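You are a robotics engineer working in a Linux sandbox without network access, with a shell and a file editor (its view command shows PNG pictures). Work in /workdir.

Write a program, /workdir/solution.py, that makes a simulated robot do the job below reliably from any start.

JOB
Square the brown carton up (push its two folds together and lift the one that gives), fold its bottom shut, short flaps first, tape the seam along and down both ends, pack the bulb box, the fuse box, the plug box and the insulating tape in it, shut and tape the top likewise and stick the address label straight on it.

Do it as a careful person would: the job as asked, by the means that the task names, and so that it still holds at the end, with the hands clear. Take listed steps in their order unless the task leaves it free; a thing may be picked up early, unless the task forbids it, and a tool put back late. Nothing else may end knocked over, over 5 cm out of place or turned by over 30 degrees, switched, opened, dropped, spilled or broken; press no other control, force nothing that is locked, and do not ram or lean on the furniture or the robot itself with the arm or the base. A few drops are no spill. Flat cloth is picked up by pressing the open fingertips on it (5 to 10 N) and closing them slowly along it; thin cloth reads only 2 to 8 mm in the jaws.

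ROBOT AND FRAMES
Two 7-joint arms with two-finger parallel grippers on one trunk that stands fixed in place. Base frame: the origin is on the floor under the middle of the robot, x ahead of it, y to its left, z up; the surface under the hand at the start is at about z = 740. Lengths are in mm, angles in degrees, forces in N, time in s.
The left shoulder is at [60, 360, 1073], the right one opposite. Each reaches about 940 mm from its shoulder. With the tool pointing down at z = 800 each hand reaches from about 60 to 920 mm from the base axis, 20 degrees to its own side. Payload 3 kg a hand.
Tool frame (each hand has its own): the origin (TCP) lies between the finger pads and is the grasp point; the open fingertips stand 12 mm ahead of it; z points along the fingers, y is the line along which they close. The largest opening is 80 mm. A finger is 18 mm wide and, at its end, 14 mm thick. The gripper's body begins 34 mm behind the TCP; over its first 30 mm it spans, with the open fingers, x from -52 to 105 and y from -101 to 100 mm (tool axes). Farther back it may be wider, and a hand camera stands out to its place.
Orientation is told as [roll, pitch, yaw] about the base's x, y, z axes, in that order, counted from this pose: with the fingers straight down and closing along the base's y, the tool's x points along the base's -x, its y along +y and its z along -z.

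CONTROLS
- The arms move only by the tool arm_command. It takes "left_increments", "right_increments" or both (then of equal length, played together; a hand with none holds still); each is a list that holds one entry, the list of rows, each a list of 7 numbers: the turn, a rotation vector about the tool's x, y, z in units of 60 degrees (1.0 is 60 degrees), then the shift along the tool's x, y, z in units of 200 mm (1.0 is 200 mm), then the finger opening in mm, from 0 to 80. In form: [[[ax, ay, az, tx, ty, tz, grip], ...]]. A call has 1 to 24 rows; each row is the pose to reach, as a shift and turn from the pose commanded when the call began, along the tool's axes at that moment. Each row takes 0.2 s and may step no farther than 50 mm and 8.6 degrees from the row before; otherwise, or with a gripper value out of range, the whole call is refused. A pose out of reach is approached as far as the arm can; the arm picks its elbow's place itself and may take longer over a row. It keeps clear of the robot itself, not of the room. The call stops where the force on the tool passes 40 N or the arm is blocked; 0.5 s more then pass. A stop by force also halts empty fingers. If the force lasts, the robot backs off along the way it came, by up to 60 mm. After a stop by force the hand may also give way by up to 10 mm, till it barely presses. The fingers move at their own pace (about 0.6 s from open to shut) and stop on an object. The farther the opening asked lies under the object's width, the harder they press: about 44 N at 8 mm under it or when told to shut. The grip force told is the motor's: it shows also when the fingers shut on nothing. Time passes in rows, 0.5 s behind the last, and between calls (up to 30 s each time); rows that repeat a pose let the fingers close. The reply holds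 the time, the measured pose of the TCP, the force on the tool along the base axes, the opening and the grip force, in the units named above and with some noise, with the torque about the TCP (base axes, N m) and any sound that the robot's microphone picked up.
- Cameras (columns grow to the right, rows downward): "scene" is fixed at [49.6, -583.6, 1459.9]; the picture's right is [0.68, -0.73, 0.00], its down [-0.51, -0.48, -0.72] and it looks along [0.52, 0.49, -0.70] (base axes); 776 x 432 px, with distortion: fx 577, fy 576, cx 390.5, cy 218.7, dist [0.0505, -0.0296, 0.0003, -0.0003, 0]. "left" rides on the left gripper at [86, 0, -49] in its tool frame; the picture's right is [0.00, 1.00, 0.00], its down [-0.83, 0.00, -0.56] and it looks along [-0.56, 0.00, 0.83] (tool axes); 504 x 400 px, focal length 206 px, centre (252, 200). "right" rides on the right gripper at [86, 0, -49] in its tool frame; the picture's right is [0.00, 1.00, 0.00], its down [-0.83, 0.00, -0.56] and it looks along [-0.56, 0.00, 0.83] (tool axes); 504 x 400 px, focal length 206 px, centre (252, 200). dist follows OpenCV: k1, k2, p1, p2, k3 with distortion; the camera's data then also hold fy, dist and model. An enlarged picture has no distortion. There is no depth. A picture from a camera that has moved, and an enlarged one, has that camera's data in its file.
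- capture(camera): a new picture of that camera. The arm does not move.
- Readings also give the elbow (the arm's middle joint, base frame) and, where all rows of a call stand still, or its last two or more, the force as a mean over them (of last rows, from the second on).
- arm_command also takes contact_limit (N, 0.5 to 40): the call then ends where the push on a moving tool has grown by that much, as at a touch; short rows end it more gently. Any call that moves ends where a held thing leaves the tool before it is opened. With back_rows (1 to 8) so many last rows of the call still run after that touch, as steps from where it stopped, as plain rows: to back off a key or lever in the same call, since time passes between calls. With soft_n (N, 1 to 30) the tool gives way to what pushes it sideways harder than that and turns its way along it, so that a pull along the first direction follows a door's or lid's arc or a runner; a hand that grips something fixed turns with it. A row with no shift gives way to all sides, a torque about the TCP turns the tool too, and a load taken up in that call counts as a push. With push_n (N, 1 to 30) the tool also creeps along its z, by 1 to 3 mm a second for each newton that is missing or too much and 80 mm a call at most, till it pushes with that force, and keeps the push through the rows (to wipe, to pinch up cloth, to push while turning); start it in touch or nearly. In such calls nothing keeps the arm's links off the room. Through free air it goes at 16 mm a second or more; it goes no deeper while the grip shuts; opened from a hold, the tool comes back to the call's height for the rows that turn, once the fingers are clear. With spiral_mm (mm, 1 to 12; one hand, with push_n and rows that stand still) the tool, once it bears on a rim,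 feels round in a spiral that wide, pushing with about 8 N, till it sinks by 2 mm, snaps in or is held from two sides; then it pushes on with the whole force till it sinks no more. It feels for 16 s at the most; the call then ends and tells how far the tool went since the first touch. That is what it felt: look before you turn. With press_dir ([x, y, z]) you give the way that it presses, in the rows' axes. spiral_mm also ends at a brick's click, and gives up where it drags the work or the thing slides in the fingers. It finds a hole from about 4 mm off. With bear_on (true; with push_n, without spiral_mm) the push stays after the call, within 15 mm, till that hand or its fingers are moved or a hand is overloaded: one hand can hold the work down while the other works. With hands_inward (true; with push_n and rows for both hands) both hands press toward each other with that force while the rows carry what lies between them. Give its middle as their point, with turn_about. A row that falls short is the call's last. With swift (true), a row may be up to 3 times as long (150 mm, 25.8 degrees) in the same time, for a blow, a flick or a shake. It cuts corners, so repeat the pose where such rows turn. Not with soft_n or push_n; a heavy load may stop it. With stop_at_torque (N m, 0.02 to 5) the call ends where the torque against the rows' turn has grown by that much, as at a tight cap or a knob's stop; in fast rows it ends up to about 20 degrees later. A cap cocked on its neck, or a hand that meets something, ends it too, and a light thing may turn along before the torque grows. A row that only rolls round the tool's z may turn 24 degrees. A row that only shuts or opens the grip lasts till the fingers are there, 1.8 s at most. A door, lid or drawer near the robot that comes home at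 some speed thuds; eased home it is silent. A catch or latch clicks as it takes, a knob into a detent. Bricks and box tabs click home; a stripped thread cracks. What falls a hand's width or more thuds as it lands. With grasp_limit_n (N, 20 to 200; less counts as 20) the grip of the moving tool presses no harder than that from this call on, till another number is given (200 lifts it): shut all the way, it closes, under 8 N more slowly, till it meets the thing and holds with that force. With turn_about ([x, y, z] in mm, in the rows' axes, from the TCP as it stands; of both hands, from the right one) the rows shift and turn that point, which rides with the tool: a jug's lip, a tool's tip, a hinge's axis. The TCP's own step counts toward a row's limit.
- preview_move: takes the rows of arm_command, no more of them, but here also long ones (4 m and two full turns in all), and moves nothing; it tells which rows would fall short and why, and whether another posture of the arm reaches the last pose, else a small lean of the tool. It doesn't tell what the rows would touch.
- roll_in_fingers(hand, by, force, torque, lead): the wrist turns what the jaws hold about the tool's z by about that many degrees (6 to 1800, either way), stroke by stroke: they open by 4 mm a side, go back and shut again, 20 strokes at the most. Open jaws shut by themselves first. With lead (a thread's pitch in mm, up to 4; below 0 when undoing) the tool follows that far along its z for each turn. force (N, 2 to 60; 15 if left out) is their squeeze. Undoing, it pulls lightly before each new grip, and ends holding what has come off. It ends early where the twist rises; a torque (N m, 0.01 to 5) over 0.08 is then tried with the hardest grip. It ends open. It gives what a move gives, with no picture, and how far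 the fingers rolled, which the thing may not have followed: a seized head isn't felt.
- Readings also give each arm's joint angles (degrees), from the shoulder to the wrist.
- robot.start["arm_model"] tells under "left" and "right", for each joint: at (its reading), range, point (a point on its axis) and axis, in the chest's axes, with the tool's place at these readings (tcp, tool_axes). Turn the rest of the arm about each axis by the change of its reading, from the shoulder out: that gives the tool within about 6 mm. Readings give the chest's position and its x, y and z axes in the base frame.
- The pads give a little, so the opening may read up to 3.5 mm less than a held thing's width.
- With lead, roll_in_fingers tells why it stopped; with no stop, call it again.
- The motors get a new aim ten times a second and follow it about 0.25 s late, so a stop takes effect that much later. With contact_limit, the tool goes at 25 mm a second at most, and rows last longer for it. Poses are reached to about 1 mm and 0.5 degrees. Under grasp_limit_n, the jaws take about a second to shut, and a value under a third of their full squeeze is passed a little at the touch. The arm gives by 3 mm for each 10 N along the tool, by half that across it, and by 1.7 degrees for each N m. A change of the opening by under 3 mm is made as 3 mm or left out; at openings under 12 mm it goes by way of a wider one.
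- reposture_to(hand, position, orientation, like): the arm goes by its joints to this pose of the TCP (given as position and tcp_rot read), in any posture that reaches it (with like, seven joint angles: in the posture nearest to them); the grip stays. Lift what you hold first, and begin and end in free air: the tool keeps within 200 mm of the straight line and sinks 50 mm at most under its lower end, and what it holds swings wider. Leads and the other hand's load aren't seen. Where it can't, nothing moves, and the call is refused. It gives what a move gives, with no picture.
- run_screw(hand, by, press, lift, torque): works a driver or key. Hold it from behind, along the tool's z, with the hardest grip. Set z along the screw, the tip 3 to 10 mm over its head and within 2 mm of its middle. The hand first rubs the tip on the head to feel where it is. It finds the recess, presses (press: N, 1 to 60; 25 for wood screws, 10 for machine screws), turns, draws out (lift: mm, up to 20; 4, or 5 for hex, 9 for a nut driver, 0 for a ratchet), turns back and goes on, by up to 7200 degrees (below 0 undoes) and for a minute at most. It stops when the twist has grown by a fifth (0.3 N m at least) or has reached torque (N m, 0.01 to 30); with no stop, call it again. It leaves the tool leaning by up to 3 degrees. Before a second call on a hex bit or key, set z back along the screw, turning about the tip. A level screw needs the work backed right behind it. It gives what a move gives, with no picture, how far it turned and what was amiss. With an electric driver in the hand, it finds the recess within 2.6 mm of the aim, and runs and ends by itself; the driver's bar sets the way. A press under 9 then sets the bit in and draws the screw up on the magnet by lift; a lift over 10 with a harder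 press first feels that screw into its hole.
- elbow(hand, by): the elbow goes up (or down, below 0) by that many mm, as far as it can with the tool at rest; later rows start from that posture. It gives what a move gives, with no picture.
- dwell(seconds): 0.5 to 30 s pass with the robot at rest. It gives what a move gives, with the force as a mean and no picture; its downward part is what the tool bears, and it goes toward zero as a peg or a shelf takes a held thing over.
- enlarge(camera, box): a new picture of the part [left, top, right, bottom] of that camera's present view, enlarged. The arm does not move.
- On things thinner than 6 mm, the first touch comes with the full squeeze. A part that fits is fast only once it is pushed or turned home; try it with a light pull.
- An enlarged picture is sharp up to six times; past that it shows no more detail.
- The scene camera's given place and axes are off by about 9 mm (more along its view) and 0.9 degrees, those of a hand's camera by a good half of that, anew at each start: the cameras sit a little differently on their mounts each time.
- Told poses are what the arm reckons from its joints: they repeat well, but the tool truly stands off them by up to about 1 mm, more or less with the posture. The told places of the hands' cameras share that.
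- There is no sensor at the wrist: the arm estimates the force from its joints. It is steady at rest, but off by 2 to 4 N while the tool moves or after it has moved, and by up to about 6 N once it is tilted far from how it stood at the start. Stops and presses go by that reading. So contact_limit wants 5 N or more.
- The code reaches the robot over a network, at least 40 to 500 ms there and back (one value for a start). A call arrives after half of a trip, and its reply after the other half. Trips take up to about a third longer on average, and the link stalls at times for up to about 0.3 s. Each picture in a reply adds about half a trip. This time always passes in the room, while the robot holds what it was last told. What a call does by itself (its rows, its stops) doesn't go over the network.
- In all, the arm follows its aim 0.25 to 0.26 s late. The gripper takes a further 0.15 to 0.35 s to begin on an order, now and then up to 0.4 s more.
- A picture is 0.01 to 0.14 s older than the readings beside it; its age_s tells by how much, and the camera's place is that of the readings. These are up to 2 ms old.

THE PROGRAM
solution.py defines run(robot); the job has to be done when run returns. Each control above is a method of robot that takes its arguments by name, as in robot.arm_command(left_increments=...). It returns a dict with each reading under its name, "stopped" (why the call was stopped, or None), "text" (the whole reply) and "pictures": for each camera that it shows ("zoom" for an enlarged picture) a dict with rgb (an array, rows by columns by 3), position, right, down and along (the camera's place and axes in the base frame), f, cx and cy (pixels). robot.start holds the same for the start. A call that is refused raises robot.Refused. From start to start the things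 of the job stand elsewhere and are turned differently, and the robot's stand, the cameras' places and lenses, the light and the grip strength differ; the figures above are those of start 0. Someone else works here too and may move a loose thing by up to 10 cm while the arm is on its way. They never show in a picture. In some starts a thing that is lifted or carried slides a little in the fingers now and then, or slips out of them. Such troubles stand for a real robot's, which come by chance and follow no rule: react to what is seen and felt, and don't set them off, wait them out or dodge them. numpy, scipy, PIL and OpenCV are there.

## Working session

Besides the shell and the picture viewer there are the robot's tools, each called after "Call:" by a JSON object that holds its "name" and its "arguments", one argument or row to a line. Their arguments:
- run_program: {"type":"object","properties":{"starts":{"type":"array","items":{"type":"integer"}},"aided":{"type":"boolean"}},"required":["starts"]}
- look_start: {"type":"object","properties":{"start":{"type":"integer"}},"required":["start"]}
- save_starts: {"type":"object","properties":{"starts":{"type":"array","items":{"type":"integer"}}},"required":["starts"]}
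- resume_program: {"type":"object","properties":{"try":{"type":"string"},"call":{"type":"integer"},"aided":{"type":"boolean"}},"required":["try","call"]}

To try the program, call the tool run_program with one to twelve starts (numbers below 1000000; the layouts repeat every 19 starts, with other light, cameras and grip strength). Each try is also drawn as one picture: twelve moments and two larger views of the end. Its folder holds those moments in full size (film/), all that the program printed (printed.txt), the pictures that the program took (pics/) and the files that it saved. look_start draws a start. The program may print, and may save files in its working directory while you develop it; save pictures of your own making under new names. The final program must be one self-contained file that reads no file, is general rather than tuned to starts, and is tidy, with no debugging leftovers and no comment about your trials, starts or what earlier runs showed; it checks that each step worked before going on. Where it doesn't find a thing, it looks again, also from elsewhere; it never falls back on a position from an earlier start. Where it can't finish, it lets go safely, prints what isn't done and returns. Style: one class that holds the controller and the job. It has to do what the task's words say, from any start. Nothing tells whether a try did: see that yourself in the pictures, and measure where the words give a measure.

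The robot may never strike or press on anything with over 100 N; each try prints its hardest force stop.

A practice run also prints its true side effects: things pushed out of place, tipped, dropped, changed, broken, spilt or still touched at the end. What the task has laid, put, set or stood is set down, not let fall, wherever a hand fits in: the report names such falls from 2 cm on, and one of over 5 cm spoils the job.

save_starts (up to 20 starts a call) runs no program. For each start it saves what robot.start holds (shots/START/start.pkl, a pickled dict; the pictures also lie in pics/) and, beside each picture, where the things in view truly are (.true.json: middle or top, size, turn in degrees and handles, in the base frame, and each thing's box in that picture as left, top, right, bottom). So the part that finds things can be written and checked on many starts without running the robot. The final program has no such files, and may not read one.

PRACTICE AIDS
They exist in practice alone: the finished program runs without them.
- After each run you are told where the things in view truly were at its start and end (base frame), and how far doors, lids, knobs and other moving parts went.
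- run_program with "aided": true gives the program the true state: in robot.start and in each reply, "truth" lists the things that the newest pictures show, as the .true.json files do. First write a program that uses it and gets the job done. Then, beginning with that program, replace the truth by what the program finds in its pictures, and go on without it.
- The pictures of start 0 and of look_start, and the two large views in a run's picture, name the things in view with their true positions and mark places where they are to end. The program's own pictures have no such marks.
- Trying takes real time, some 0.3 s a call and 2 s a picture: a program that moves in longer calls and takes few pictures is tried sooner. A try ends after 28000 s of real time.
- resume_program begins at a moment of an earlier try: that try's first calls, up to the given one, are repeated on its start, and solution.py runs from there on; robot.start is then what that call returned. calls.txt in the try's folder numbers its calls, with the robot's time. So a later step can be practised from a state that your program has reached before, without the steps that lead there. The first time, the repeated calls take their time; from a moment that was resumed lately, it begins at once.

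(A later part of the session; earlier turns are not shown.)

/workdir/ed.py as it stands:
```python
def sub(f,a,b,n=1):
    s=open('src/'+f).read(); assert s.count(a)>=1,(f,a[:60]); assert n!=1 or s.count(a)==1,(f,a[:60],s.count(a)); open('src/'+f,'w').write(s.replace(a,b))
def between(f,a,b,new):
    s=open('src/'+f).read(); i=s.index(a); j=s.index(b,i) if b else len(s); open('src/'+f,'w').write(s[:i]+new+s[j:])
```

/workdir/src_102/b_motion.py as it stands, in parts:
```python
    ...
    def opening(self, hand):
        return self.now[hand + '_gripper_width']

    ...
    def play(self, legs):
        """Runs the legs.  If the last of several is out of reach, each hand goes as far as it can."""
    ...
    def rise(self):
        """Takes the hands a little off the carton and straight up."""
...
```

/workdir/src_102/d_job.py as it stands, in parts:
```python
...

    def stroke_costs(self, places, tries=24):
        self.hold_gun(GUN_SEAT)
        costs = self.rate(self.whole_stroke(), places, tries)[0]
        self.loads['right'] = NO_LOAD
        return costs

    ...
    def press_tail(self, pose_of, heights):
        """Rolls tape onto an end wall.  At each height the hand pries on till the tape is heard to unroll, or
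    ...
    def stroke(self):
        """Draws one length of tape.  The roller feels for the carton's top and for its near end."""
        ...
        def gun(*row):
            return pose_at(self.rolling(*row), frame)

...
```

View /workdir/v/a.png

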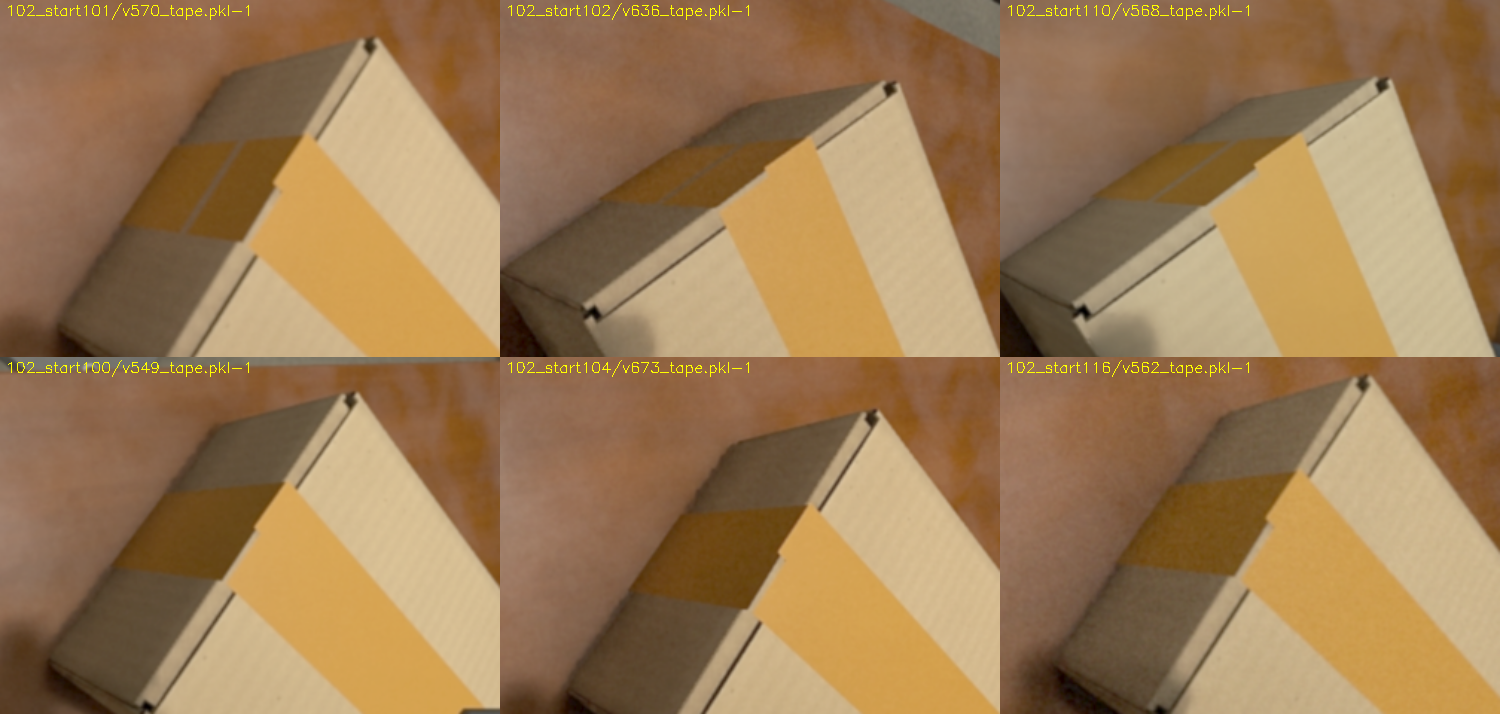

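```bash
cd /workdir && ls && grep -n "def " src/d_job.py && python3 - <<'E'
s=open('src/d_job.py').read()
i=s.index('    def stroke')
print(s[i:i+200])
E
```

```text
base.py
d0.txt
d1.txt
dbg.py
dr.sh
dry
dry.py
dry2.py
dryall.txt
e1.py
e10.py
e11.py
e12.py
e13.py
e14.py
e15.py
e16.py
e2.py
e3.py
e4.py
e5.py
e6.py
e7.py
e8.py
e9.py
ed.py
extra.json
gapat.py
gun.py
jm.py
k1.py
k2.py
k3.py
k4.py
k5.py
kin.py
last.sh
lastlog.py
lay.py
lb.py
lg.py
mem.sh
mk.py
mk.sh
mkworld.py
montage.py
mounts19.pkl
ortho.py
pics
pk.py
plan.py
pr.py
runs
shots
show.py
sm.py
smoke.py
solution.py
sq.py
src
src_072
src_074
src_076
src_077
src_088
src_090
src_094
src_096
src_102
start0
sv.py
t1.py
t10.py
t11.py
t12.py
t13.py
t14.py
t15.py
t16.py
t17.py
t18.py
t19.py
t2.py
t20.py
t21.py
t22.py
t23.py
t24.py
t25.py
t26.py
t27.py
t28.py
t29.py
t3.py
t30.py
t31.py
t32.py
t33.py
t34.py
t35.py
t36.py
t37.py
t38.py
t4.py
t5.py
t6.py
t7.py
t8.py
t9.py
top.py
tp.py
truth19.json
v
vt.py
world.py
x1.py
x10.py
x11.py
x2.py
x3.py
x4.py
x5.py
x6.py
x7.py
x8.py
x9.py
3:    def frame_of(self, across):
8:    def station(self, outline, depth, works, arriving, gap=(25, 4), turns=(-10, 0, 10, 20, 30)):
12:        def rated(work, places, tries):
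41:    def room_on_way(self, outline, starts, ends, count=10, name='carton'):
46:    def way_cost(self, outline, start, end):
50:    def work(self, legs, **outcome):
62:    def cost_of(self, legs, but=('carton',)):
66:    def circle(radius):
71:    def rectangle(ahead, aside):
78:    def fold_pose(hand, opened, lift, lean, force, slide):
89:    def squaring(self):
91:        def over(hand, height):
94:        def away(hand, aside, height):
97:        def arc(rows, step, wait=0):
111:    def dragging(self, start, end):
116:        def press(hand, place, height, apart, nearer):
123:        def legs(*spread):
131:    def room_to_slide(self, starts, ends):
136:    def next_slide(self, here, goal):
148:    def square_up(self):
153:            def sliding(place):
174:    def pad_pose(hand, place, level, half, lean, tilt, offset):
180:    def standing_up(self, start, end):
185:        def pads(hand, place, level, half, tilt):
196:    def stand_up(self):
204:    def tipping(self, start, end, second):
211:        def pads(hand, place, level, half, tilt, offset=contact):
230:    def tip_on_end(self):
240:    def tip_upright(self):
250:    def carrying(self, hand, flap, flip, end):
257:        def pinch(share, height, opening):
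266:    def hugging(self, across, end):
270:        def pads(hand, share, height, gap):
278:    def carries(self, end):
285:    def best_carrying(self, frame, across):
299:    def carry_for(self, works, across, depth=85, extra=lambda place: 0, outline=None, **choice):
312:    def flap_pose(hand, stance, long, angle, radius, lean, gap=0, hook=False):
322:    def short_folding(self, stance):
324:        def tips(hand, *row):
334:    def long_folding(self, stance):
335:        def tips(hand, *row):
342:    def spreading(self, most=90):
344:        def hooks(hand, angle, radius, gap=0):
351:    def raising(self):
353:        def tips(hand, *row):
360:    def doable(self, legs, across):
367:    def spread_flaps(self):
372:    def raise_flaps(self):
378:    def fold_short(self):
384:    def stroke_costs(self, places, tries=24):
390:    def access(self, place, flaps, legs, name):
398:    def carry_to_tape(self, *works):
399:        def crowding(place):
406:    def fold_long(self):
416:    def top(self):
419:    def wielding(self, pose):
423:    def hold_gun(self, seat):
428:    def rolling(self, x, z, tilt, pry=0):
436:    def holding_down(self, x, z, azimuth):
441:    def taping(self, level=ROLLER_RADIUS, near=-ROLLER_OUT, pry=12):
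463:    def whole_stroke(self):
466:    def over_gun(self, place, height, opening, back=0):
470:    def gun_taking(self, place=None):
474:    def take_gun(self):
476:        def over(*rows):
502:    def right_gun(self):
524:    def make_room(self):
526:        def nearness(places):
536:    def topplings(self):
538:        def finish():
555:    def swinging(flip, *rows):
562:    def swings(self):
564:        def finish(laying, place):
582:    def gun_layings(self, flip):
599:    def see_gun(self):
603:        def build(seat):
618:    def return_gun(self):
619:        def over(*rows):
637:    def press_tail(self, pose_of, heights):
649:    def stroke(self):
653:        def gun(*row):
656:        def go(part, **felt):
677:    def tape_seen(self, end):
686:        def band(view, x, z):
704:    def taped(self):
712:    def tape(self):
726:    def fetch_gun(self):
735:    def packing_costs(self, places):
737:        def putting(hand, k):
752:    def inside_costs(self, points):
761:    def holding(size, point, yaw, holds, opening):
767:    def hull_of(poses):
771:    def tightness(self, poses, solids):
777:    def grasps(self, name, source, solids, longest=100):
793:    def crowding(self, place):
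803:    def transfers(self, name, source, spot, yaws, longest=100):
823:    def small_things():
827:    def over(pose):
830:    def packings(self, name, source):
837:    def next_transfer(self, name):
859:    def take(self, name, hand, grasp):
883:    def set_down(self, name, hand, release, place, below=0, above=15):
899:    def pack(self, name):
924:    def label_pose(edge, flip, x, z, pitch, opening):
929:    def label_taking(self, hand, flip):
930:        def tips(*rows):
938:    def label_laying(self, hand, flip, azimuth=None):
940:        def tips(*rows):
955:    def laying_costs(self, places, tries=20):
960:    def label_access(self, place):
963:    def label_pressing(self, hand, flip):
965:        def tips(x, z):
970:    def label_seen(self):
979:    def label(self):
1003:    def label_ways(self):
1012:    def lay_label(self):
1014:        def lay():
1029:    def pick_up(self, hand, name, put_back):
1033:    def put_down(self, hand, name, place):
1037:    def empty(self, hand):
1040:    def holds(self, hand):
1043:    def let_go(self):
1059:    def attempt(self, step):
1068:    def steps(self):
1069:        def shutting(end):
1081:    def clear(self):
1085:    def run(self):
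1094:def run(robot):
    def stroke_costs(self, places, tries=24):
        self.hold_gun(GUN_SEAT)
        costs = self.rate(self.whole_stroke(), places, tries)[0]
        self.loads['right'] = NO_LOAD
        return cost
```

```bash
cd /workdir && sed -n 414,466p src/d_job.py && sed -n 635,725p src/d_job.py && cat t38.py
```

```text
    # ------------------------------------------------------------------ taping

    def top(self):
        return MIDDLE_LEVEL[self.stance] + LONG_WALL + CARD / 2

    def wielding(self, pose):
        """The hand's pose that gives the held gun a pose."""
        return touching(pose[0], pose[1] @ about(LEFT, -self.seat[2]), vec(self.seat[0], 0, self.seat[1]), pose[2])

    def hold_gun(self, seat):
        self.seat = seat
        self.loads['right'] = np.column_stack([GUN_SPHERES[:, :3] @ about(LEFT, -seat[2]) + (seat[0], 0, seat[1]),
                                               GUN_SPHERES[:, 3]])

    def rolling(self, x, z, tilt, pry=0):
        """The pose that has the roller so far beyond and above the middle of the carton's top.  With pry the
        hand turns on against the grip, which then presses the roller to a wall like a spring."""
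        along, aside = vec(-sin(tilt), 0, -cos(tilt)), vec(cos(tilt), 0, -sin(tilt))
        position, axes, opening = self.wielding(
            touching(vec(x, 0, self.top() + z), axes_from(np.cross(-along, aside), aside), ROLLER, 0))
        return position, axes @ yawed(pry), opening

    def holding_down(self, x, z, azimuth):
        """One fingertip on each long flap, with the hand leaning toward an azimuth."""
        axes = yawed(azimuth) @ about(LEFT, 28) @ yawed(180) @ FINGERS_DOWN
        return touching(vec(x, 0, self.top() + z), axes, vec(9, 0, 12), 80)

    def taping(self, level=ROLLER_RADIUS, near=-ROLLER_OUT, pry=12):
        """The stroke, part by part.  The roller goes up the far end, along the seam at a level, down the near
        end and away till the tape parts.  The left hand holds the flaps down ahead of it, then behind it."""
        gun, holder, far = self.rolling, self.holding_down, ROLLER_OUT
        return {
            'to far end': [{'left': [holder(-50, 100, 126)], 'right': [gun(140, 110, -6)]},
                           {'left': [holder(-50, 40, 126)]}, {'left': [holder(-50, -4, 126)], 'step': 8, 'hold': 2},
                           {'right': [gun(140, 40, -6), gun(136, -44, -6)], 'step': 15}],
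            'up': [{'right': [gun(far, -44, -6, pry), gun(far, -8, -6, pry)]}],
            'to top': [{'right': [gun(far, -8, -6), gun(far + 5, -8, -6)], 'step': 4, 'turn': 3},
                       {'right': [gun(far + 5, 26, -8), gun(96, 26, -11)], 'step': 8, 'hold': 1}],
            'tacking': [{'right': [gun(96, level, -11), gun(50, level, -11)], 'step': 5, 'hold': 2}],
            'along': [{'left': [holder(-50, 20, 126)], 'step': 6}, {'left': [shifted(holder(0, 60, 100), 150 * LEFT)]},
                      {'right': [gun(-104, level, -11)], 'step': 7, 'hold': 2},
                      {'right': [gun(-104, level + 12, -11), gun(-125, 26, -35)], 'step': 8},
                      {'left': [holder(60, 50, 80)]}, {'left': [holder(60, -4, 80)], 'step': 6, 'hold': 2},
                      {'right': [gun(-far - 12, 22, -72), gun(-far - 12, -7, -72)], 'step': 10, 'turn': 4, 'hold': 2}],
            'down': [{'right': [gun(near, -7, -72, -pry), gun(near, -42, -72, -pry)]}],
            'away': [{'right': [gun(near - 24, -40, -72, -pry), gun(near - 48, -35, -60), gun(-210, -35, -30),
                                gun(-250, -35, 0)], 'step': 10, 'turn': 4, 'hold': 1},
                     {'right': [gun(-250, 100, 0)], 'step': 25}, {'left': [holder(60, 130, 80)], 'step': 15}]}

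    def whole_stroke(self):
        return sum(self.taping().values(), [])

    def over_gun(self, place, height, opening, back=0):
            self.gun_home = None

    def press_tail(self, pose_of, heights):
        """Rolls tape onto an end wall.  At each height the hand pries on till the tape is heard to unroll, or
        till something else than the jaws gives way.  Gives the last pry."""
        pry, shut = 0, self.opening('right')
        for height in heights:
            rips = self.rips
            for pry in np.arange(pry, 21, 1.5):
                self.play([{'right': [pose_of(height, pry)], 'step': 4, 'hold': 2}])
                if self.rips > rips or pry - 2.9 * (self.opening('right') - shut) > 6.5:
                    break
        return pry

    def stroke(self):
        """Draws one length of tape.  The roller feels for the carton's top and for its near end."""
        frame = self.frame_of(False)

        def gun(*row):
            return pose_at(self.rolling(*row), frame)

        def go(part, **felt):
            self.play(at_place(self.taping(**felt)[part], frame))

        self.stage(at_place(self.whole_stroke(), frame))
        self.see_gun()
        self.stage(at_place(self.whole_stroke(), frame))
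        go('to far end')
        self.press_tail(lambda z, pry: gun(ROLLER_OUT, z, -6, pry), (-44, -27, -8))
        go('to top')
        rips, levels = self.rips, np.arange(21, 2, -1.5)
        level = levels[self.feel('right', [gun(96, z, -11) for z in levels], lambda force, _: force[2] > 8.5)]
        go('tacking', level=level)
        if self.rips == rips:
            raise RuntimeError('the tape does not stick')
        go('along', level=level)
        rips, walls = self.rips, np.arange(-9, 16, 1.5) - ROLLER_OUT
        near = walls[self.feel('right', [gun(x, -7, -72) for x in walls], lambda force, parted: (
            self.rips > rips or parted > 0.5 or force @ heading(frame[2]) < -8))]
        pry = self.press_tail(lambda z, pry: gun(near, z - min(pry, 6), -72, -pry), (-7, -25, -43)[self.rips > rips:])
        go('away', near=near, pry=pry)

    def tape_seen(self, end):
        """Whether tape covers one half of the seam, and on how many of three spots down that end it lies.
        Glare can hide it, so what isn't seen is looked for from another side too."""
        frame = self.frame_of(False) + (0, 0, 90 - 90 * end)
        origin, axes = vec(frame[0], frame[1], self.top()), yawed(frame[2])
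        wall = HALF_LENGTH + CARD
        corner = origin + axes @ vec(wall, 0, -10)
        spots = [(x, 0) for x in range(15, 101, 17)] + [(wall, z) for z in (-13, -30, -48)]

        def band(view, x, z):
            """Whether the colour changes at one edge of the band at least."""
            points = np.array([[(x, y + dy, z + dz) for dy in range(-3, 4) for dz in (-2, 0, 2)]
                               for y in (-34, -14, 14, 34)])
            colours = np.median(self.sample(view['chroma'], self.project(view, origin + points @ axes.T), np.nan), 1)
            return (np.linalg.norm(colours[[1, 2]] - colours[[0, 3]], axis=1) > 0.17).any()

        seen, azimuths = np.zeros(len(spots), bool), frame[2] + 180 + np.arange(-60, 61, 20)
        for _ in range(2):
            hand = self.face(corner, (230, 280), azimuths, (45, 55))
            view = self.look(hand, [solid(corner, ORIGIN)], 110)
            seen |= [band(view, *spot) for spot in spots]
            if seen[:6].sum() > 3 and seen[6:].all():
                break
            along = view['axes'][:, 2]
            azimuths = azimuths[np.abs(wrap(azimuths - np.degrees(np.arctan2(along[1], along[0])))) > 30]
        return seen[:6].sum() > 3, seen[6:].sum()

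    def taped(self):
        """Whether tape lies along the seam and down both ends.  After a second stroke, shorter tails will do."""
        self.see_carton({'flaps': SHUT})
        seams, tails = zip(*map(self.tape_seen, (1, -1)))
        if not any(seams):
            self.see_carton({'flaps': SPRUNG})
        return all(seams) and min(tails) >= (3 if self.strokes < 2 else 2)

    def tape(self):
        """Draws a length of tape, unless one has been drawn that is yet to be looked at."""
        if self.strokes == self.strokes_seen:
            self.fetch_gun()
            if self.stroke_costs([self.frame_of(False)], 150)[0] >= NO_GO:
                self.carry_to_tape()
            self.take_gun()
            self.stroke()
            self.strokes += 1
            self.return_gun()
        done = self.taped()
        self.strokes_seen = self.strokes
        return done

import glob,re,sys,numpy as np
for f in sorted(sum((glob.glob(f'runs/{p}_start*/log.txt') for p in sys.argv[1:]),[])):
    L=open(f).read().split('\n'); tag=f[5:].split('/')[0].replace('_start',':')
    gun=None; felt=[]
    for i,l in enumerate(L):
        if l.startswith('# PHASE'): ph=l.split()[2]
        if l.startswith('# gun'): gun=l[11:]; felt=[]
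        if l.startswith('# felt'): felt.append((i,l.split()[2]))
        if l.startswith('# tail pry') and len(felt)==2:
            seq=[]
            for m in L[felt[1][0]-1:i]:
                if m.startswith('#'): seq.append('|'); continue
                z=re.search(r'\|r \[\S+ \S+ (\d+)\]',m)[1]; F=np.array(re.search(r' F\[([^]]*)\]',m)[1].split(),float)
                seq.append(z[-2:]+'*'*len(re.findall(r'\brip\b',m)))
            m=re.match(r'\[(.*)\] true \[(.*)\] g(\d+)',gun)
            e=(np.array(m[1].split(),float)-np.array(m[2].split(),float)).round(1) if m else None
            print(tag,ph,'err',e,'g',m and m[3],'felt',felt[0][1],felt[1][1],' '.join(seq))
```

```bash
cd /workdir && python3 t38.py 102 2>&1 | head -80
```

```text
102:100 5 err [0.9 0.5 0.1] g 31 felt 6 4 98* | 80* 62 61*
102:100 17 err [-0.3  0.9 -0.3] g 31 felt 7 6 24* | 07* 89*
102:101 5 err [-3.3  1.1 -0.8] g 37 felt 9 8 00* | 81* 64*
102:101 17 err [-3.4  0.4 -1.3] g 37 felt 9 8 27* | 09 07* 89 87 86 84 84 84
102:102 5 err [-1.7  1.  -0.5] g 40 felt 8 5 98* | 81* 62*
102:102 17 err [-3.1  1.7 -0.5] g 40 felt 9 5 25* | 08 06* 88 87 85 83 83
102:104 5 err [ 0.4  1.8 -1.2] g 30 felt 6 5 98* | 80* 62*
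102:104 17 err [-2.6  1.2 -0.5] g 30 felt 9 7 25* | 08* 90*
102:106 5 err [-0.8  0.2 -0.4] g 20 felt 6 3 98* | 80 78* 60*
102:106 17 err [-0.2  0.9 -0.4] g 20 felt 6 5 24* | 06* 88 87*
102:108 5 err [-4.3  0.5 -0.7] g 39 felt 9 7 99* | 81* 64 62*
102:108 17 err [-4.8  0.8 -0.6] g 39 felt 10 8 26* | 08* 90 89*
102:109 5 err [ 1.2  2.5 -0.6] g 21 felt 4 4 98* | 80* 62*
102:109 17 err [-4.4 -0.4 -0.1] g 21 felt 8 6 26* | 08 07* 88 87*
102:110 5 err [-2.7 -0.8  0. ] g 36 felt 8 5 98* | 80* 63*
102:110 17 err [-1.5 -0.1 -0.6] g 36 felt 8 5 25* | 07 05* 87 85 84 82 82
102:112 5 err [-1.5  0.3 -1.5] g 41 felt 7 5 99* | 80 79* 61 59 58 57 57
102:112 5 err [-2.8  0.1 -1. ] g 41 felt 8 6 99* | 81* 63*
102:112 17 err [-1.9  0.3 -0.7] g 41 felt 8 7 25* | 07* 90*
102:116 5 err [ 1.3  2.  -0.1] g 33 felt 6 5 97* | 80* 62*
102:116 17 err [-1.  -0.6  0. ] g 32 felt 8 6 25* | 07* 89*
```

```bash
cd /workdir && python3 - <<'E'
import re
for s,ph in ((101,17),(110,17),(102,17),(112,5),(106,17),(109,17),(108,17)):
    L=open(f'runs/102_start{s}/log.txt').read().split('\n')
    cur=None;felt=[]
    for i,l in enumerate(L):
        if l.startswith('# PHASE'): cur=int(l.split()[2])
        if l.startswith('# gun'): felt=[]
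        if l.startswith('# felt'): felt.append(i)
        if l.startswith('# tail pry') and len(felt)==2 and cur==ph:
            print('==',s,ph)
            for m in L[felt[1]-2:i+3]:
                m=re.sub(r'\|l .*?(\|r|$)',r'\1',m)
                print(m[:220])
            break
E
```

```text
== 101 17
527 arm_com t1067   |r [275 -367 926] [85 17 22] F[-6 -1 -4] T[0.01 0.15 -0.16] w22.1 g38 q[-35 11 0 150 32 101 -63]
528 arm_com t1068   |r [276 -366 927] [85 18 22] F[-8 -2 -4] T[-0.07 0.1 -0.15] w22.1 g37 q[-35 11 0 150 32 101 -62] >>heard: rip
# felt 8 w 22.1
529 arm_com t1070   |r [276 -366 909] [85 18 22] F[-6 -1 -4] T[-0.22 0.16 -0.02] w22.1 g37 q[-35 14 0 150 32 99 -64]
530 arm_com t1071   |r [276 -366 907] [84 16 23] F[-8 -3 -4] T[-0.32 0.35 -0.16] w22.1 g37 q[-35 14 1 150 32 98 -65] >>heard: rip
531 arm_com t1073   |r [275 -366 889] [84 16 23] F[-10 -3 -4] T[-0.33 0.3 -0.05] w22.1 g37 q[-34 18 1 149 32 96 -66]
532 arm_com t1074   |r [276 -366 887] [84 15 23] F[-10 -3 -5] T[-0.39 0.4 0.06] w22.1 g37 q[-34 18 1 149 32 96 -68]
533 arm_com t1075   |r [276 -367 886] [85 14 23] F[-12 -4 -5] T[-0.28 0.52 -0.08] w22.1 g37 q[-35 18 1 148 32 96 -69]
534 arm_com t1077   |r [276 -367 884] [84 13 23] F[-12 -4 -6] T[-0.27 0.67 -0.41] w22.4 g38 q[-35 19 1 148 32 95 -70]
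535 arm_com t1078   |r [276 -367 884] [84 11 23] F[-13 -4 -6] T[-0.47 0.4 -0.16] w22.7 g37 q[-35 18 1 149 32 95 -72]
536 arm_com t1079   |r [276 -368 884] [85 10 23] F[-12 -4 -6] T[-0.41 0.6 -0.15] w22.7 g37 q[-35 19 1 148 32 95 -73]
# tail pry 9.0 rips 1 w 22.7
537 arm_com t1084   |r [320 -330 983] [14 73 -37] F[-6 1 -4] T[-0.08 -0.13 -0.24] w22.1 g37 q[-25 0 6 145 31 103 14] >>heard: snap
538 arm_com t1085   |r [325 -326 983] [0 74 -50] F[-6 1 -5] T[0.08 -0.31 -0.33] w22.1 g37 q[-25 0 6 144 32 104 18]
== 110 17
527 arm_com t1254   |r [265 -398 925] [84 17 12] F[2 0 -7] T[-0.03 0.12 0.17] w22.1 g36 q[-44 10 0 152 32 100 -63]
528 arm_com t1256   |r [265 -397 925] [84 17 12] F[2 -1 -7] T[-0.06 0.14 0.35] w22.1 g36 q[-44 10 0 152 32 100 -63] >>heard: rip
# felt 5 w 22.1
529 arm_com t1258   |r [266 -397 907] [84 17 12] F[2 -2 -4] T[-0.29 0.17 0.3] w22.1 g36 q[-44 14 0 151 32 98 -64]
530 arm_com t1260   |r [266 -398 905] [85 16 12] F[-1 -3 -5] T[-0.36 0.47 0.49] w22.1 g36 q[-44 14 0 151 32 98 -66] >>heard: rip
531 arm_com t1262   |r [265 -398 887] [85 16 12] F[-3 -3 -5] T[0.0 0.41 0.31] w22.1 g36 q[-46 17 3 150 32 95 -67]
532 arm_com t1263   |r [265 -398 885] [84 15 12] F[-6 -5 -7] T[0.04 0.55 0.1] w22.1 g36 q[-47 18 3 150 32 95 -68]
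533 arm_com t1265   |r [265 -398 884] [84 14 13] F[-2 -4 -6] T[-0.1 0.71 0.5] w22.1 g36 q[-47 18 3 150 32 94 -69]
534 arm_com t1266   |r [265 -398 882] [84 12 13] F[-4 -4 -6] T[-0.15 0.91 0.67] w22.1 g37 q[-47 18 3 150 32 94 -71]
535 arm_com t1268   |r [264 -398 882] [84 11 13] F[-2 -4 -5] T[-0.24 0.81 0.63] w22.4 g35 q[-47 18 3 150 32 94 -72]
# tail pry 7.5 rips 1 w 22.4
536 arm_com t1273   |r [321 -365 980] [1 73 -59] F[1 0 -5] T[0.08 0.09 0.16] w22.1 g36 q[-36 0 9 146 32 102 18] >>heard: snap
537 arm_com t1274   |r [321 -366 980] [1 73 -59] F[1 -1 -6] T[0.15 0.13 0.11] w22.1 g36 q[-36 0 9 146 32 103 18]
== 102 17
592 arm_com t1362   |r [263 -366 926] [85 17 23] F[2 3 -2] T[-0.39 -0.1 0.43] w22.0 g40 q[-35 10 0 152 31 101 -63]
593 arm_com t1364   |r [265 -366 925] [84 18 23] F[0 2 -1] T[-0.56 0.04 0.5] w22.0 g40 q[-35 10 0 152 31 100 -63] >>heard: rip
# felt 5 w 22.0
594 arm_com t1366   |r [264 -366 908] [85 18 23] F[1 2 -1] T[-0.51 -0.16 0.51] w22.0 g40 q[-35 13 0 151 31 98 -64]
595 arm_com t1368   |r [263 -366 906] [85 16 23] F[-2 0 -2] T[-0.61 0.18 0.43] w22.0 g40 q[-35 14 0 151 31 98 -66] >>heard: rip
596 arm_com t1370   |r [264 -366 888] [85 16 23] F[-1 0 -1] T[-0.51 0.15 0.7] w22.0 g40 q[-34 17 0 150 31 96 -67]
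597 arm_com t1371   |r [263 -367 887] [84 15 23] F[-2 -1 -2] T[-0.55 0.21 0.58] w22.0 g40 q[-35 17 0 150 31 95 -68]
598 arm_com t1373   |r [263 -367 885] [84 14 23] F[-3 -1 -2] T[-0.68 0.41 0.64] w22.1 g40 q[-35 18 0 150 31 95 -70]
599 arm_com t1374   |r [263 -368 883] [84 12 23] F[-5 -4 -2] T[-0.89 0.51 0.48] w22.1 g40 q[-35 18 0 150 31 95 -71]
600 arm_com t1376   |r [263 -367 883] [84 12 24] F[-6 -5 -4] T[-0.77 0.61 0.35] w22.3 g40 q[-35 18 0 150 31 95 -72]
# tail pry 7.5 rips 1 w 22.3
601 arm_com t1382   |r [315 -322 982] [2 74 -48] F[2 1 -3] T[-0.01 -0.16 0.36] w22.0 g40 q[-25 -1 7 146 31 104 17] >>heard: snap
602 arm_com t1383   |r [316 -322 982] [1 74 -49] F[2 2 -2] T[-0.24 -0.21 0.43] w22.0 g40 q[-25 -1 7 146 31 103 18]
== 112 5
223 arm_com t509   |r [230 -387 998] [85 17 23] F[-2 6 -4] T[-0.15 0.22 0.29] w22.0 g41 q[-43 -4 1 155 25 112 -60]
224 arm_com t510   |r [231 -386 999] [85 17 23] F[-2 6 -4] T[-0.13 0.24 0.36] w22.0 g41 q[-43 -4 1 155 25 112 -60] >>heard: rip
# felt 5 w 22.0
225 arm_com t512   |r [232 -386 980] [85 18 23] F[-2 4 -5] T[0.08 0.42 0.42] w22.0 g41 q[-42 -1 1 155 25 109 -62]
226 arm_com t514   |r [231 -386 979] [85 16 23] F[-4 2 -4] T[-0.14 0.48 0.37] w22.0 g41 q[-42 -1 1 155 25 109 -63] >>heard: rip
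227 arm_com t516   |r [231 -386 961] [85 16 23] F[-5 2 -4] T[-0.25 0.35 0.22] w22.0 g41 q[-42 2 1 155 25 106 -64]
228 arm_com t517   |r [231 -387 959] [85 15 23] F[-6 1 -4] T[-0.38 0.55 0.21] w22.0 g41 q[-42 2 0 155 25 106 -66]
229 arm_com t519   |r [230 -387 958] [85 14 23] F[-9 0 -4] T[-0.46 0.68 0.14] w22.0 g41 q[-42 3 1 155 25 106 -67]
230 arm_com t520   |r [230 -387 957] [84 12 23] F[-10 0 -5] T[-0.44 0.83 0.21] w22.0 g41 q[-42 3 0 155 25 105 -68]
231 arm_com t522   |r [230 -387 957] [85 11 23] F[-10 0 -6] T[-0.54 0.86 0.11] w22.0 g41 q[-42 3 0 155 25 105 -69]
# tail pry 7.5 rips 1 w 22.0
232 arm_com t527   |r [282 -343 1054] [1 74 -49] F[-3 4 -5] T[-0.05 0.11 0.26] w22.0 g41 q[-41 -14 17 147 29 117 17] >>heard: snap
233 arm_com t528   |r [282 -344 1054] [1 74 -49] F[-3 4 -6] T[-0.05 0.13 0.26] w22.0 g41 q[-41 -14 17 147 29 117 17]
== 106 17
579 arm_com t1266   |r [283 -396 924] [84 17 10] F[-2 -1 -3] T[-0.4 0.69 0.03] w22.1 g20 q[-46 10 2 151 35 99 -62]
580 arm_com t1267   |r [284 -396 924] [84 18 10] F[-5 -1 -3] T[-0.38 0.73 -0.1] w22.1 g20 q[-46 10 3 151 35 99 -61] >>heard: rip
# felt 5 w 22.1
581 arm_com t1269   |r [284 -395 906] [84 18 10] F[-5 -4 -1] T[-0.41 0.67 -0.11] w22.2 g20 q[-45 14 3 150 35 97 -63] >>heard: rip
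582 arm_com t1271   |r [285 -395 888] [84 17 10] F[-4 -3 -1] T[-0.47 0.63 -0.07] w22.3 g20 q[-45 17 3 149 35 95 -64]
583 arm_com t1272   |r [284 -395 887] [84 16 10] F[-4 -3 -3] T[-0.38 0.58 0.06] w22.6 g20 q[-45 18 3 149 35 95 -65] >>heard: rip
# tail pry 1.5 rips 2 w 22.6
584 arm_com t1278   |r [340 -363 978] [1 71 -59] F[-2 0 -2] T[-0.02 -0.03 -0.2] w22.0 g20 q[-35 1 9 144 33 101 19] >>heard: snap
585 arm_com t1280   |r [339 -363 1113] [0 71 -60] F[-2 -1 -3] T[0.14 -0.01 -0.24] w22.0 g20 q[-35 -14 6 138 36 120 29]
== 109 17
558 arm_com t1208   |r [302 -287 926] [84 17 21] F[4 -3 -2] T[-0.34 0.36 0.18] w22.0 g21 q[-26 8 5 154 46 96 -60]
559 arm_com t1210   |r [302 -287 926] [84 17 21] F[2 -5 -2] T[-0.42 0.57 0.31] w22.0 g21 q[-26 9 5 154 46 96 -60] >>heard: rip
# felt 6 w 22.0
560 arm_com t1212   |r [302 -287 908] [84 17 21] F[2 -5 -1] T[-0.5 0.52 0.34] w22.0 g21 q[-26 12 5 153 46 94 -61]
561 arm_com t1213   |r [302 -287 907] [84 16 21] F[2 -5 -3] T[-0.52 0.58 0.33] w22.2 g21 q[-26 12 5 153 46 94 -63] >>heard: rip
562 arm_com t1215   |r [302 -287 888] [84 16 21] F[2 -3 0] T[-0.61 0.32 0.43] w22.2 g20 q[-26 16 5 152 46 92 -64]
563 arm_com t1216   |r [302 -287 887] [84 15 21] F[0 -4 0] T[-0.73 0.35 0.35] w22.6 g21 q[-26 16 5 152 46 91 -66] >>heard: rip
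# tail pry 3.0 rips 2 w 22.6
564 arm_com t1222   |r [354 -244 984] [0 72 -50] F[4 -4 -5] T[0.05 0.41 -0.01] w22.0 g21 q[-18 1 12 143 42 98 24] >>heard: snap
565 arm_com t1224   |r [353 -244 1119] [0 72 -50] F[4 -4 -4] T[-0.06 0.35 -0.08] w22.0 g21 q[-18 -14 9 138 45 115 36]
== 108 17
532 arm_com t1212   |r [338 -264 927] [85 17 12] F[1 -4 -5] T[0.3 0.05 -0.05] w22.0 g39 q[-20 9 2 154 57 94 -58]
533 arm_com t1213   |r [339 -263 926] [85 17 12] F[-1 -7 -4] T[0.1 0.13 0.05] w22.0 g39 q[-20 9 2 154 57 94 -58] >>heard: rip
# felt 8 w 22.0
534 arm_com t1215   |r [339 -264 908] [84 18 12] F[0 -5 -5] T[0.25 0.19 0.16] w22.0 g39 q[-20 12 2 153 58 92 -60] >>heard: rip
535 arm_com t1217   |r [339 -264 890] [85 18 12] F[0 -5 -4] T[0.14 0.12 0.11] w22.0 g39 q[-20 16 2 152 58 91 -62]
536 arm_com t1219   |r [339 -264 889] [84 17 13] F[-3 -6 -4] T[-0.1 0.38 0.16] w22.0 g39 q[-20 16 2 152 58 90 -63] >>heard: rip
# tail pry 1.5 rips 2 w 22.0
537 arm_com t1224   |r [395 -231 984] [1 73 -59] F[3 -3 -5] T[0.46 -0.22 -0.02] w22.0 g38 q[-13 3 7 142 51 95 28] >>heard: snap
538 arm_com t1226   |r [394 -231 1119] [0 73 -60] F[3 -3 -6] T[0.51 0.12 -0.19] w22.0 g39 q[-14 -12 5 137 53 109 42]
```

```bash
cd /workdir && grep -n "press_tail" -A8 src/dev.py | head -30; grep -n "^ROLLER\|^GUN_SEAT" src/*.py
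```

```text
117:    def press_tail(s, *a):
118:        n = s.rips; r = Packer.press_tail(s, *a); s.log('tail pry', r, 'rips', s.rips - n, 'w', s.opening('right')); return r
119-    def feel(s, hand, *a):
120-        r = Packer.feel(s, hand, *a); s.log('felt', r, 'w', s.opening(hand)); return r
121-    def station(s, *a, **k):
122-        p = Packer.station(s, *a, **k); s.log('station', p); return p
123-    def right_gun(s): s.log('RIGHT', s.lies['tape gun']); Packer.right_gun(s)
124-    def retrace(s): s.log('RETRACE'); Packer.retrace(s)
125-    def let_go(s):
126-        s.log('LETGO', s.held and s.held[:2])
src/a_head.py:54:GUN_SEAT = np.array([22.8, -7.0, 17.3])
src/a_head.py:55:ROLLER, ROLLER_RADIUS, HANDLE = np.array([-194.2, -36.5, 0.0]), 12.0, 22.0
src/a_head.py:56:ROLLER_OUT = HALF_LENGTH + CARD + ROLLER_RADIUS
```

```bash
cd /workdir && python3 - <<'E'
from ed import *
between('d_job.py','    def press_tail(self','    def stroke(self):','''    def press_tail(self, pose_of, heights, rise=0):
        """Rolls tape onto an end wall.  At each height the hand pries on till the tape is heard to unroll.  Each
        degree that the jaws do not give way to lifts the roller by a rise.  Gives the last pry."""
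        pry, shut = 0, self.opening('right')

        def firm():
            return max(0, pry - 2.9 * (self.opening('right') - shut))

        for height in heights:
            rips = self.rips
            for pry in np.arange(pry, 21, 1.5):
                self.play([{'right': [pose_of(height - rise * firm(), pry)], 'step': 4, 'hold': 2}])
                if self.rips > rips or firm() > 6.5:
                    break
        return pry

''')
sub('d_job.py',"lambda z, pry: gun(near, z - min(pry, 6), -72, -pry), (-7, -25, -43)[self.rips > rips:])","lambda z, pry: gun(near, z, -72, -pry), (-7, -25, -44)[self.rips > rips:], 2.5)")
E
sed -n 635,656p src/d_job.py; python3 mk.py n=1 from=102_start101:17,102_start110:17,102_start102:17,102_start112:5,102_start109:17,102_start106:17
```

```text
            self.gun_home = None

    def press_tail(self, pose_of, heights, rise=0):
        """Rolls tape onto an end wall.  At each height the hand pries on till the tape is heard to unroll.  Each
        degree that the jaws do not give way to lifts the roller by a rise.  Gives the last pry."""
        pry, shut = 0, self.opening('right')

        def firm():
            return max(0, pry - 2.9 * (self.opening('right') - shut))

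        for height in heights:
            rips = self.rips
            for pry in np.arange(pry, 21, 1.5):
                self.play([{'right': [pose_of(height - rise * firm(), pry)], 'step': 4, 'hold': 2}])
                if self.rips > rips or firm() > 6.5:
                    break
        return pry

    def stroke(self):
        """Draws one length of tape.  The roller feels for the carton's top and for its near end."""
        frame = self.frame_of(False)

102_start101 call 461
102_start110 call 462
102_start102 call 525
102_start112 call 155
102_start109 call 492
102_start106 call 515
```

Call:
{"name": "resume_program", "arguments": {
  "try": "102_start101",
  "call": 461,
  "aided": true
}}

```text
start 101: the program ran to its end; ended at 1130 s after 105 calls; force stops 0; side effects: none; picture: runs/103_start101/film.png
truly, at the start (base frame, mm): brown carton middle [387.0, -90.0, 742.0], turned -94.0 degrees; bulb box middle [397.0, 98.0, 760.0], turned 47.0 degrees; brown carton inside top [343.0, -87.0, 818.0], turned -94.0 degrees; fuse box middle [360.0, 204.0, 752.0], turned 7.0 degrees; plug box middle [449.0, 198.0, 760.0], turned 91.0 degrees; insulating tape middle [556.0, 58.0, 749.0], turned -54.0 degrees; address label middle [544.0, 194.0, 815.0], turned -80.0 degrees; carton leaflet middle [786.0, -145.0, 873.0], turned -94.0 degrees; brown carton front top flap middle [476.0, -97.0, 742.0], turned to 0.0 degrees (shut 90.0, open 0.0); brown carton back top flap middle [464.0, -247.0, 751.0], turned to 0.0 degrees (shut 90.0, open 0.0); label feeder middle [570.0, 199.0, 777.0], turned -80.0 degrees; brown carton left top flap middle [474.0, -62.0, 748.0], turned to 0.0 degrees (shut 90.0, open 0.0); brown carton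 back wall middle [376.0, -240.0, 751.0], turned to 178.0 degrees (shut 90.0, open 0.0); brown carton left wall middle [390.0, -55.0, 748.0], turned to 2.0 degrees (shut 90.0, open 0.0); box file middle [813.0, 165.0, 890.0], turned -88.0 degrees; brown carton right wall middle [373.0, -275.0, 744.0], turned to 2.0 degrees (shut 90.0, open 0.0)
truly, at the end (base frame, mm): brown carton middle [440.0, -134.0, 792.0], turned 40.0 degrees; bulb box middle [509.0, -211.0, 763.0], turned 129.0 degrees; fuse box middle [512.0, -216.0, 795.0], turned -51.0 degrees; plug box middle [461.0, -155.0, 763.0], turned -138.0 degrees; insulating tape middle [461.0, -156.0, 793.0], turned 14.0 degrees; address label middle [544.0, 194.0, 815.0], turned -80.0 degrees; brown carton left top flap middle [434.0, -238.0, 839.0], turned to 90.3 degrees (shut 90.0, open 0.0); brown carton left wall middle [406.0, -263.0, 792.0], turned to 88.0 degrees (shut 90.0, open 0.0); brown carton back top flap middle [518.0, -219.0, 843.0], turned to 90.3 degrees (shut 90.0, open 0.0); brown carton back wall middle [543.0, -249.0, 792.0], turned to 92.0 degrees (shut 90.0, open 0.0); brown carton front top flap middle [465.0, -163.0, 843.0], turned to 90.3 degrees (shut 90.0, open 0.0); brown carton left bottom flap middle [434.0, -238.0, 745.0], turned to 89.7 degrees (shut 90.0, open 0.0); red tape gun middle [500.0, -483.0, 769.0], turned 9.0 degrees; twine spool middle [788.0, -475.0, 779.0], turned 90.0 degrees; carton leaflet middle [786.0, -145.0, 873.0], turned -94.0 degrees
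truly, parts that move: brown carton front top flap turns from 90 (shut) to 0 (open) degrees: 0 at the start, -87.5 to 90.3 on the way, 90.3 at the end; brown carton back top flap turns from 90 (shut) to 0 (open) degrees: 0 at the start, -88.8 to 90.3 on the way, 90.3 at the end; brown carton left top flap turns from 90 (shut) to 0 (open) degrees: 0 at the start, 0 to 149 on the way, 90.3 at the end; brown carton back wall turns from 90 (shut) to 0 (open) degrees: 178 at the start, 46.1 to 178 on the way, 92 at the end; brown carton left wall turns from 90 (shut) to 0 (open) degrees: 2 at the start, 2 to 133.9 on the way, 88 at the end; brown carton right wall turns from 90 (shut) to 0 (open) degrees: 2 at the start, 2 to 133.9 on the way, 88 at the end; brown carton back bottom flap turns from 90 (shut) to 0 (open) degrees: 0 at the start, -0.1 to 90.4 on the way, 90 at the end; brown carton left bottom flap turns from 90 (shut) to 0 (open) degrees: 0 at the start, 0 to 149.3 on the way, 89.7 at the end
```

Call:
{"name": "resume_program", "arguments": {
  "try": "102_start112",
  "call": 155,
  "aided": true
}}

```text
start 112: the program ran to its end; ended at 576 s after 105 calls; force stops 0; side effects: none; picture: runs/104_start112/film.png
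truly, at the start (base frame, mm): brown carton middle [433.0, -130.0, 742.0], turned -90.0 degrees; bulb box middle [299.0, 27.0, 760.0], turned 84.0 degrees; brown carton inside top [388.0, -130.0, 818.0], turned -90.0 degrees; fuse box middle [293.0, 169.0, 752.0], turned 81.0 degrees; plug box middle [434.0, 36.0, 760.0], turned 38.0 degrees; insulating tape middle [594.0, -35.0, 749.0], turned 126.0 degrees; address label middle [558.0, 125.0, 815.0], turned -90.0 degrees; box file middle [813.0, 115.0, 890.0], turned -88.0 degrees; label feeder middle [584.0, 125.0, 777.0], turned -90.0 degrees; brown carton back top flap middle [522.0, -280.0, 751.0], turned to 0.0 degrees (shut 90.0, open 0.0); brown carton back wall middle [433.0, -280.0, 751.0], turned to 178.0 degrees (shut 90.0, open 0.0); brown carton back bottom flap middle [344.0, -280.0, 751.0], turned to 0.0 degrees (shut 90.0, open 0.0); red tape gun middle [457.0, -531.0, 769.0], turned 10.0 degrees; brown carton front top flap middle [522.0, -130.0, 742.0], turned to 0.0 degrees (shut 90.0, open 0.0); brown carton left top flap middle [518.0, -95.0, 748.0], turned to 0.0 degrees (shut 90.0, open 0.0); carton leaflet middle [797.0, -205.0, 873.0], turned -90.0 degrees
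truly, at the end (base frame, mm): brown carton middle [395.0, -144.0, 866.0], turned -139.0 degrees; bulb box middle [299.0, 27.0, 760.0], turned 84.0 degrees; brown carton inside top [445.0, -202.0, 911.0], turned -139.0 degrees; fuse box middle [293.0, 169.0, 752.0], turned 81.0 degrees; plug box middle [434.0, 36.0, 760.0], turned 38.0 degrees; insulating tape middle [594.0, -35.0, 749.0], turned 126.0 degrees; address label middle [558.0, 125.0, 815.0], turned -90.0 degrees; brown carton right bottom flap middle [388.0, -252.0, 913.0], turned to 90.2 degrees (shut 90.0, open 0.0); brown carton back bottom flap middle [467.0, -234.0, 917.0], turned to 90.3 degrees (shut 90.0, open 0.0); brown carton right wall middle [359.0, -277.0, 866.0], turned to 88.4 degrees (shut 90.0, open 0.0); brown carton back wall middle [492.0, -263.0, 866.0], turned to 91.6 degrees (shut 90.0, open 0.0); brown carton front bottom flap middle [420.0, -173.0, 917.0], turned to 90.3 degrees (shut 90.0, open 0.0); brown carton left bottom flap middle [499.0, -155.0, 913.0], turned to 90.1 degrees (shut 90.0, open 0.0); brown carton right top flap middle [359.0, -276.0, 782.0], turned to -0.0 degrees (shut 90.0, open 0.0); brown carton back top flap middle [492.0, -263.0, 778.0], turned to 0.9 degrees (shut 90.0, open 0.0); brown carton left wall middle [529.0, -131.0, 866.0], turned to 88.4 degrees (shut 90.0, open 0.0)
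truly, parts that move: brown carton back top flap turns from 90 (shut) to 0 (open) degrees: 0 at the start, 0 to 1.6 on the way, 0.9 at the end; brown carton back wall turns from 90 (shut) to 0 (open) degrees: 178 at the start, 46.4 to 178 on the way, 91.6 at the end; brown carton back bottom flap turns from 90 (shut) to 0 (open) degrees: 0 at the start, -0.1 to 90.3 on the way, 90.3 at the end; brown carton front top flap turns from 90 (shut) to 0 (open) degrees: 0 at the start, 0 to 3.2 on the way, 1.6 at the end; brown carton left top flap turns from 90 (shut) to 0 (open) degrees: 0 at the start, 0 to 0 on the way, 0 at the end; brown carton left wall turns from 90 (shut) to 0 (open) degrees: 2 at the start, 2 to 133.6 on the way, 88.4 at the end; brown carton front bottom flap turns from 90 (shut) to 0 (open) degrees: 0 at the start, 0 to 90.3 on the way, 90.3 at the end; brown carton left bottom flap turns from 90 (shut) to 0 (open) degrees: 0 at the start, 0 to 148.1 on the way, 90.1 at the end
```

```bash
cd /workdir && ls runs | tail -5 && python3 t38.py 103 104
```

```text
102_start110
102_start112
102_start116
103_start101
104_start112
103:101 17 err [-4.4  0.6 -0.7] g 37 felt 10 8 26* | 08* 89 85*
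104:112 5 err [-1.8 -0.2 -1.1] g 41 felt 8 7 98* | 81* 62*
```

```bash
cd /workdir && cp -r src src_104 && python3 mk.py && wc -l solution.py && python3 -m py_compile solution.py
```

```text
2412 solution.py
```

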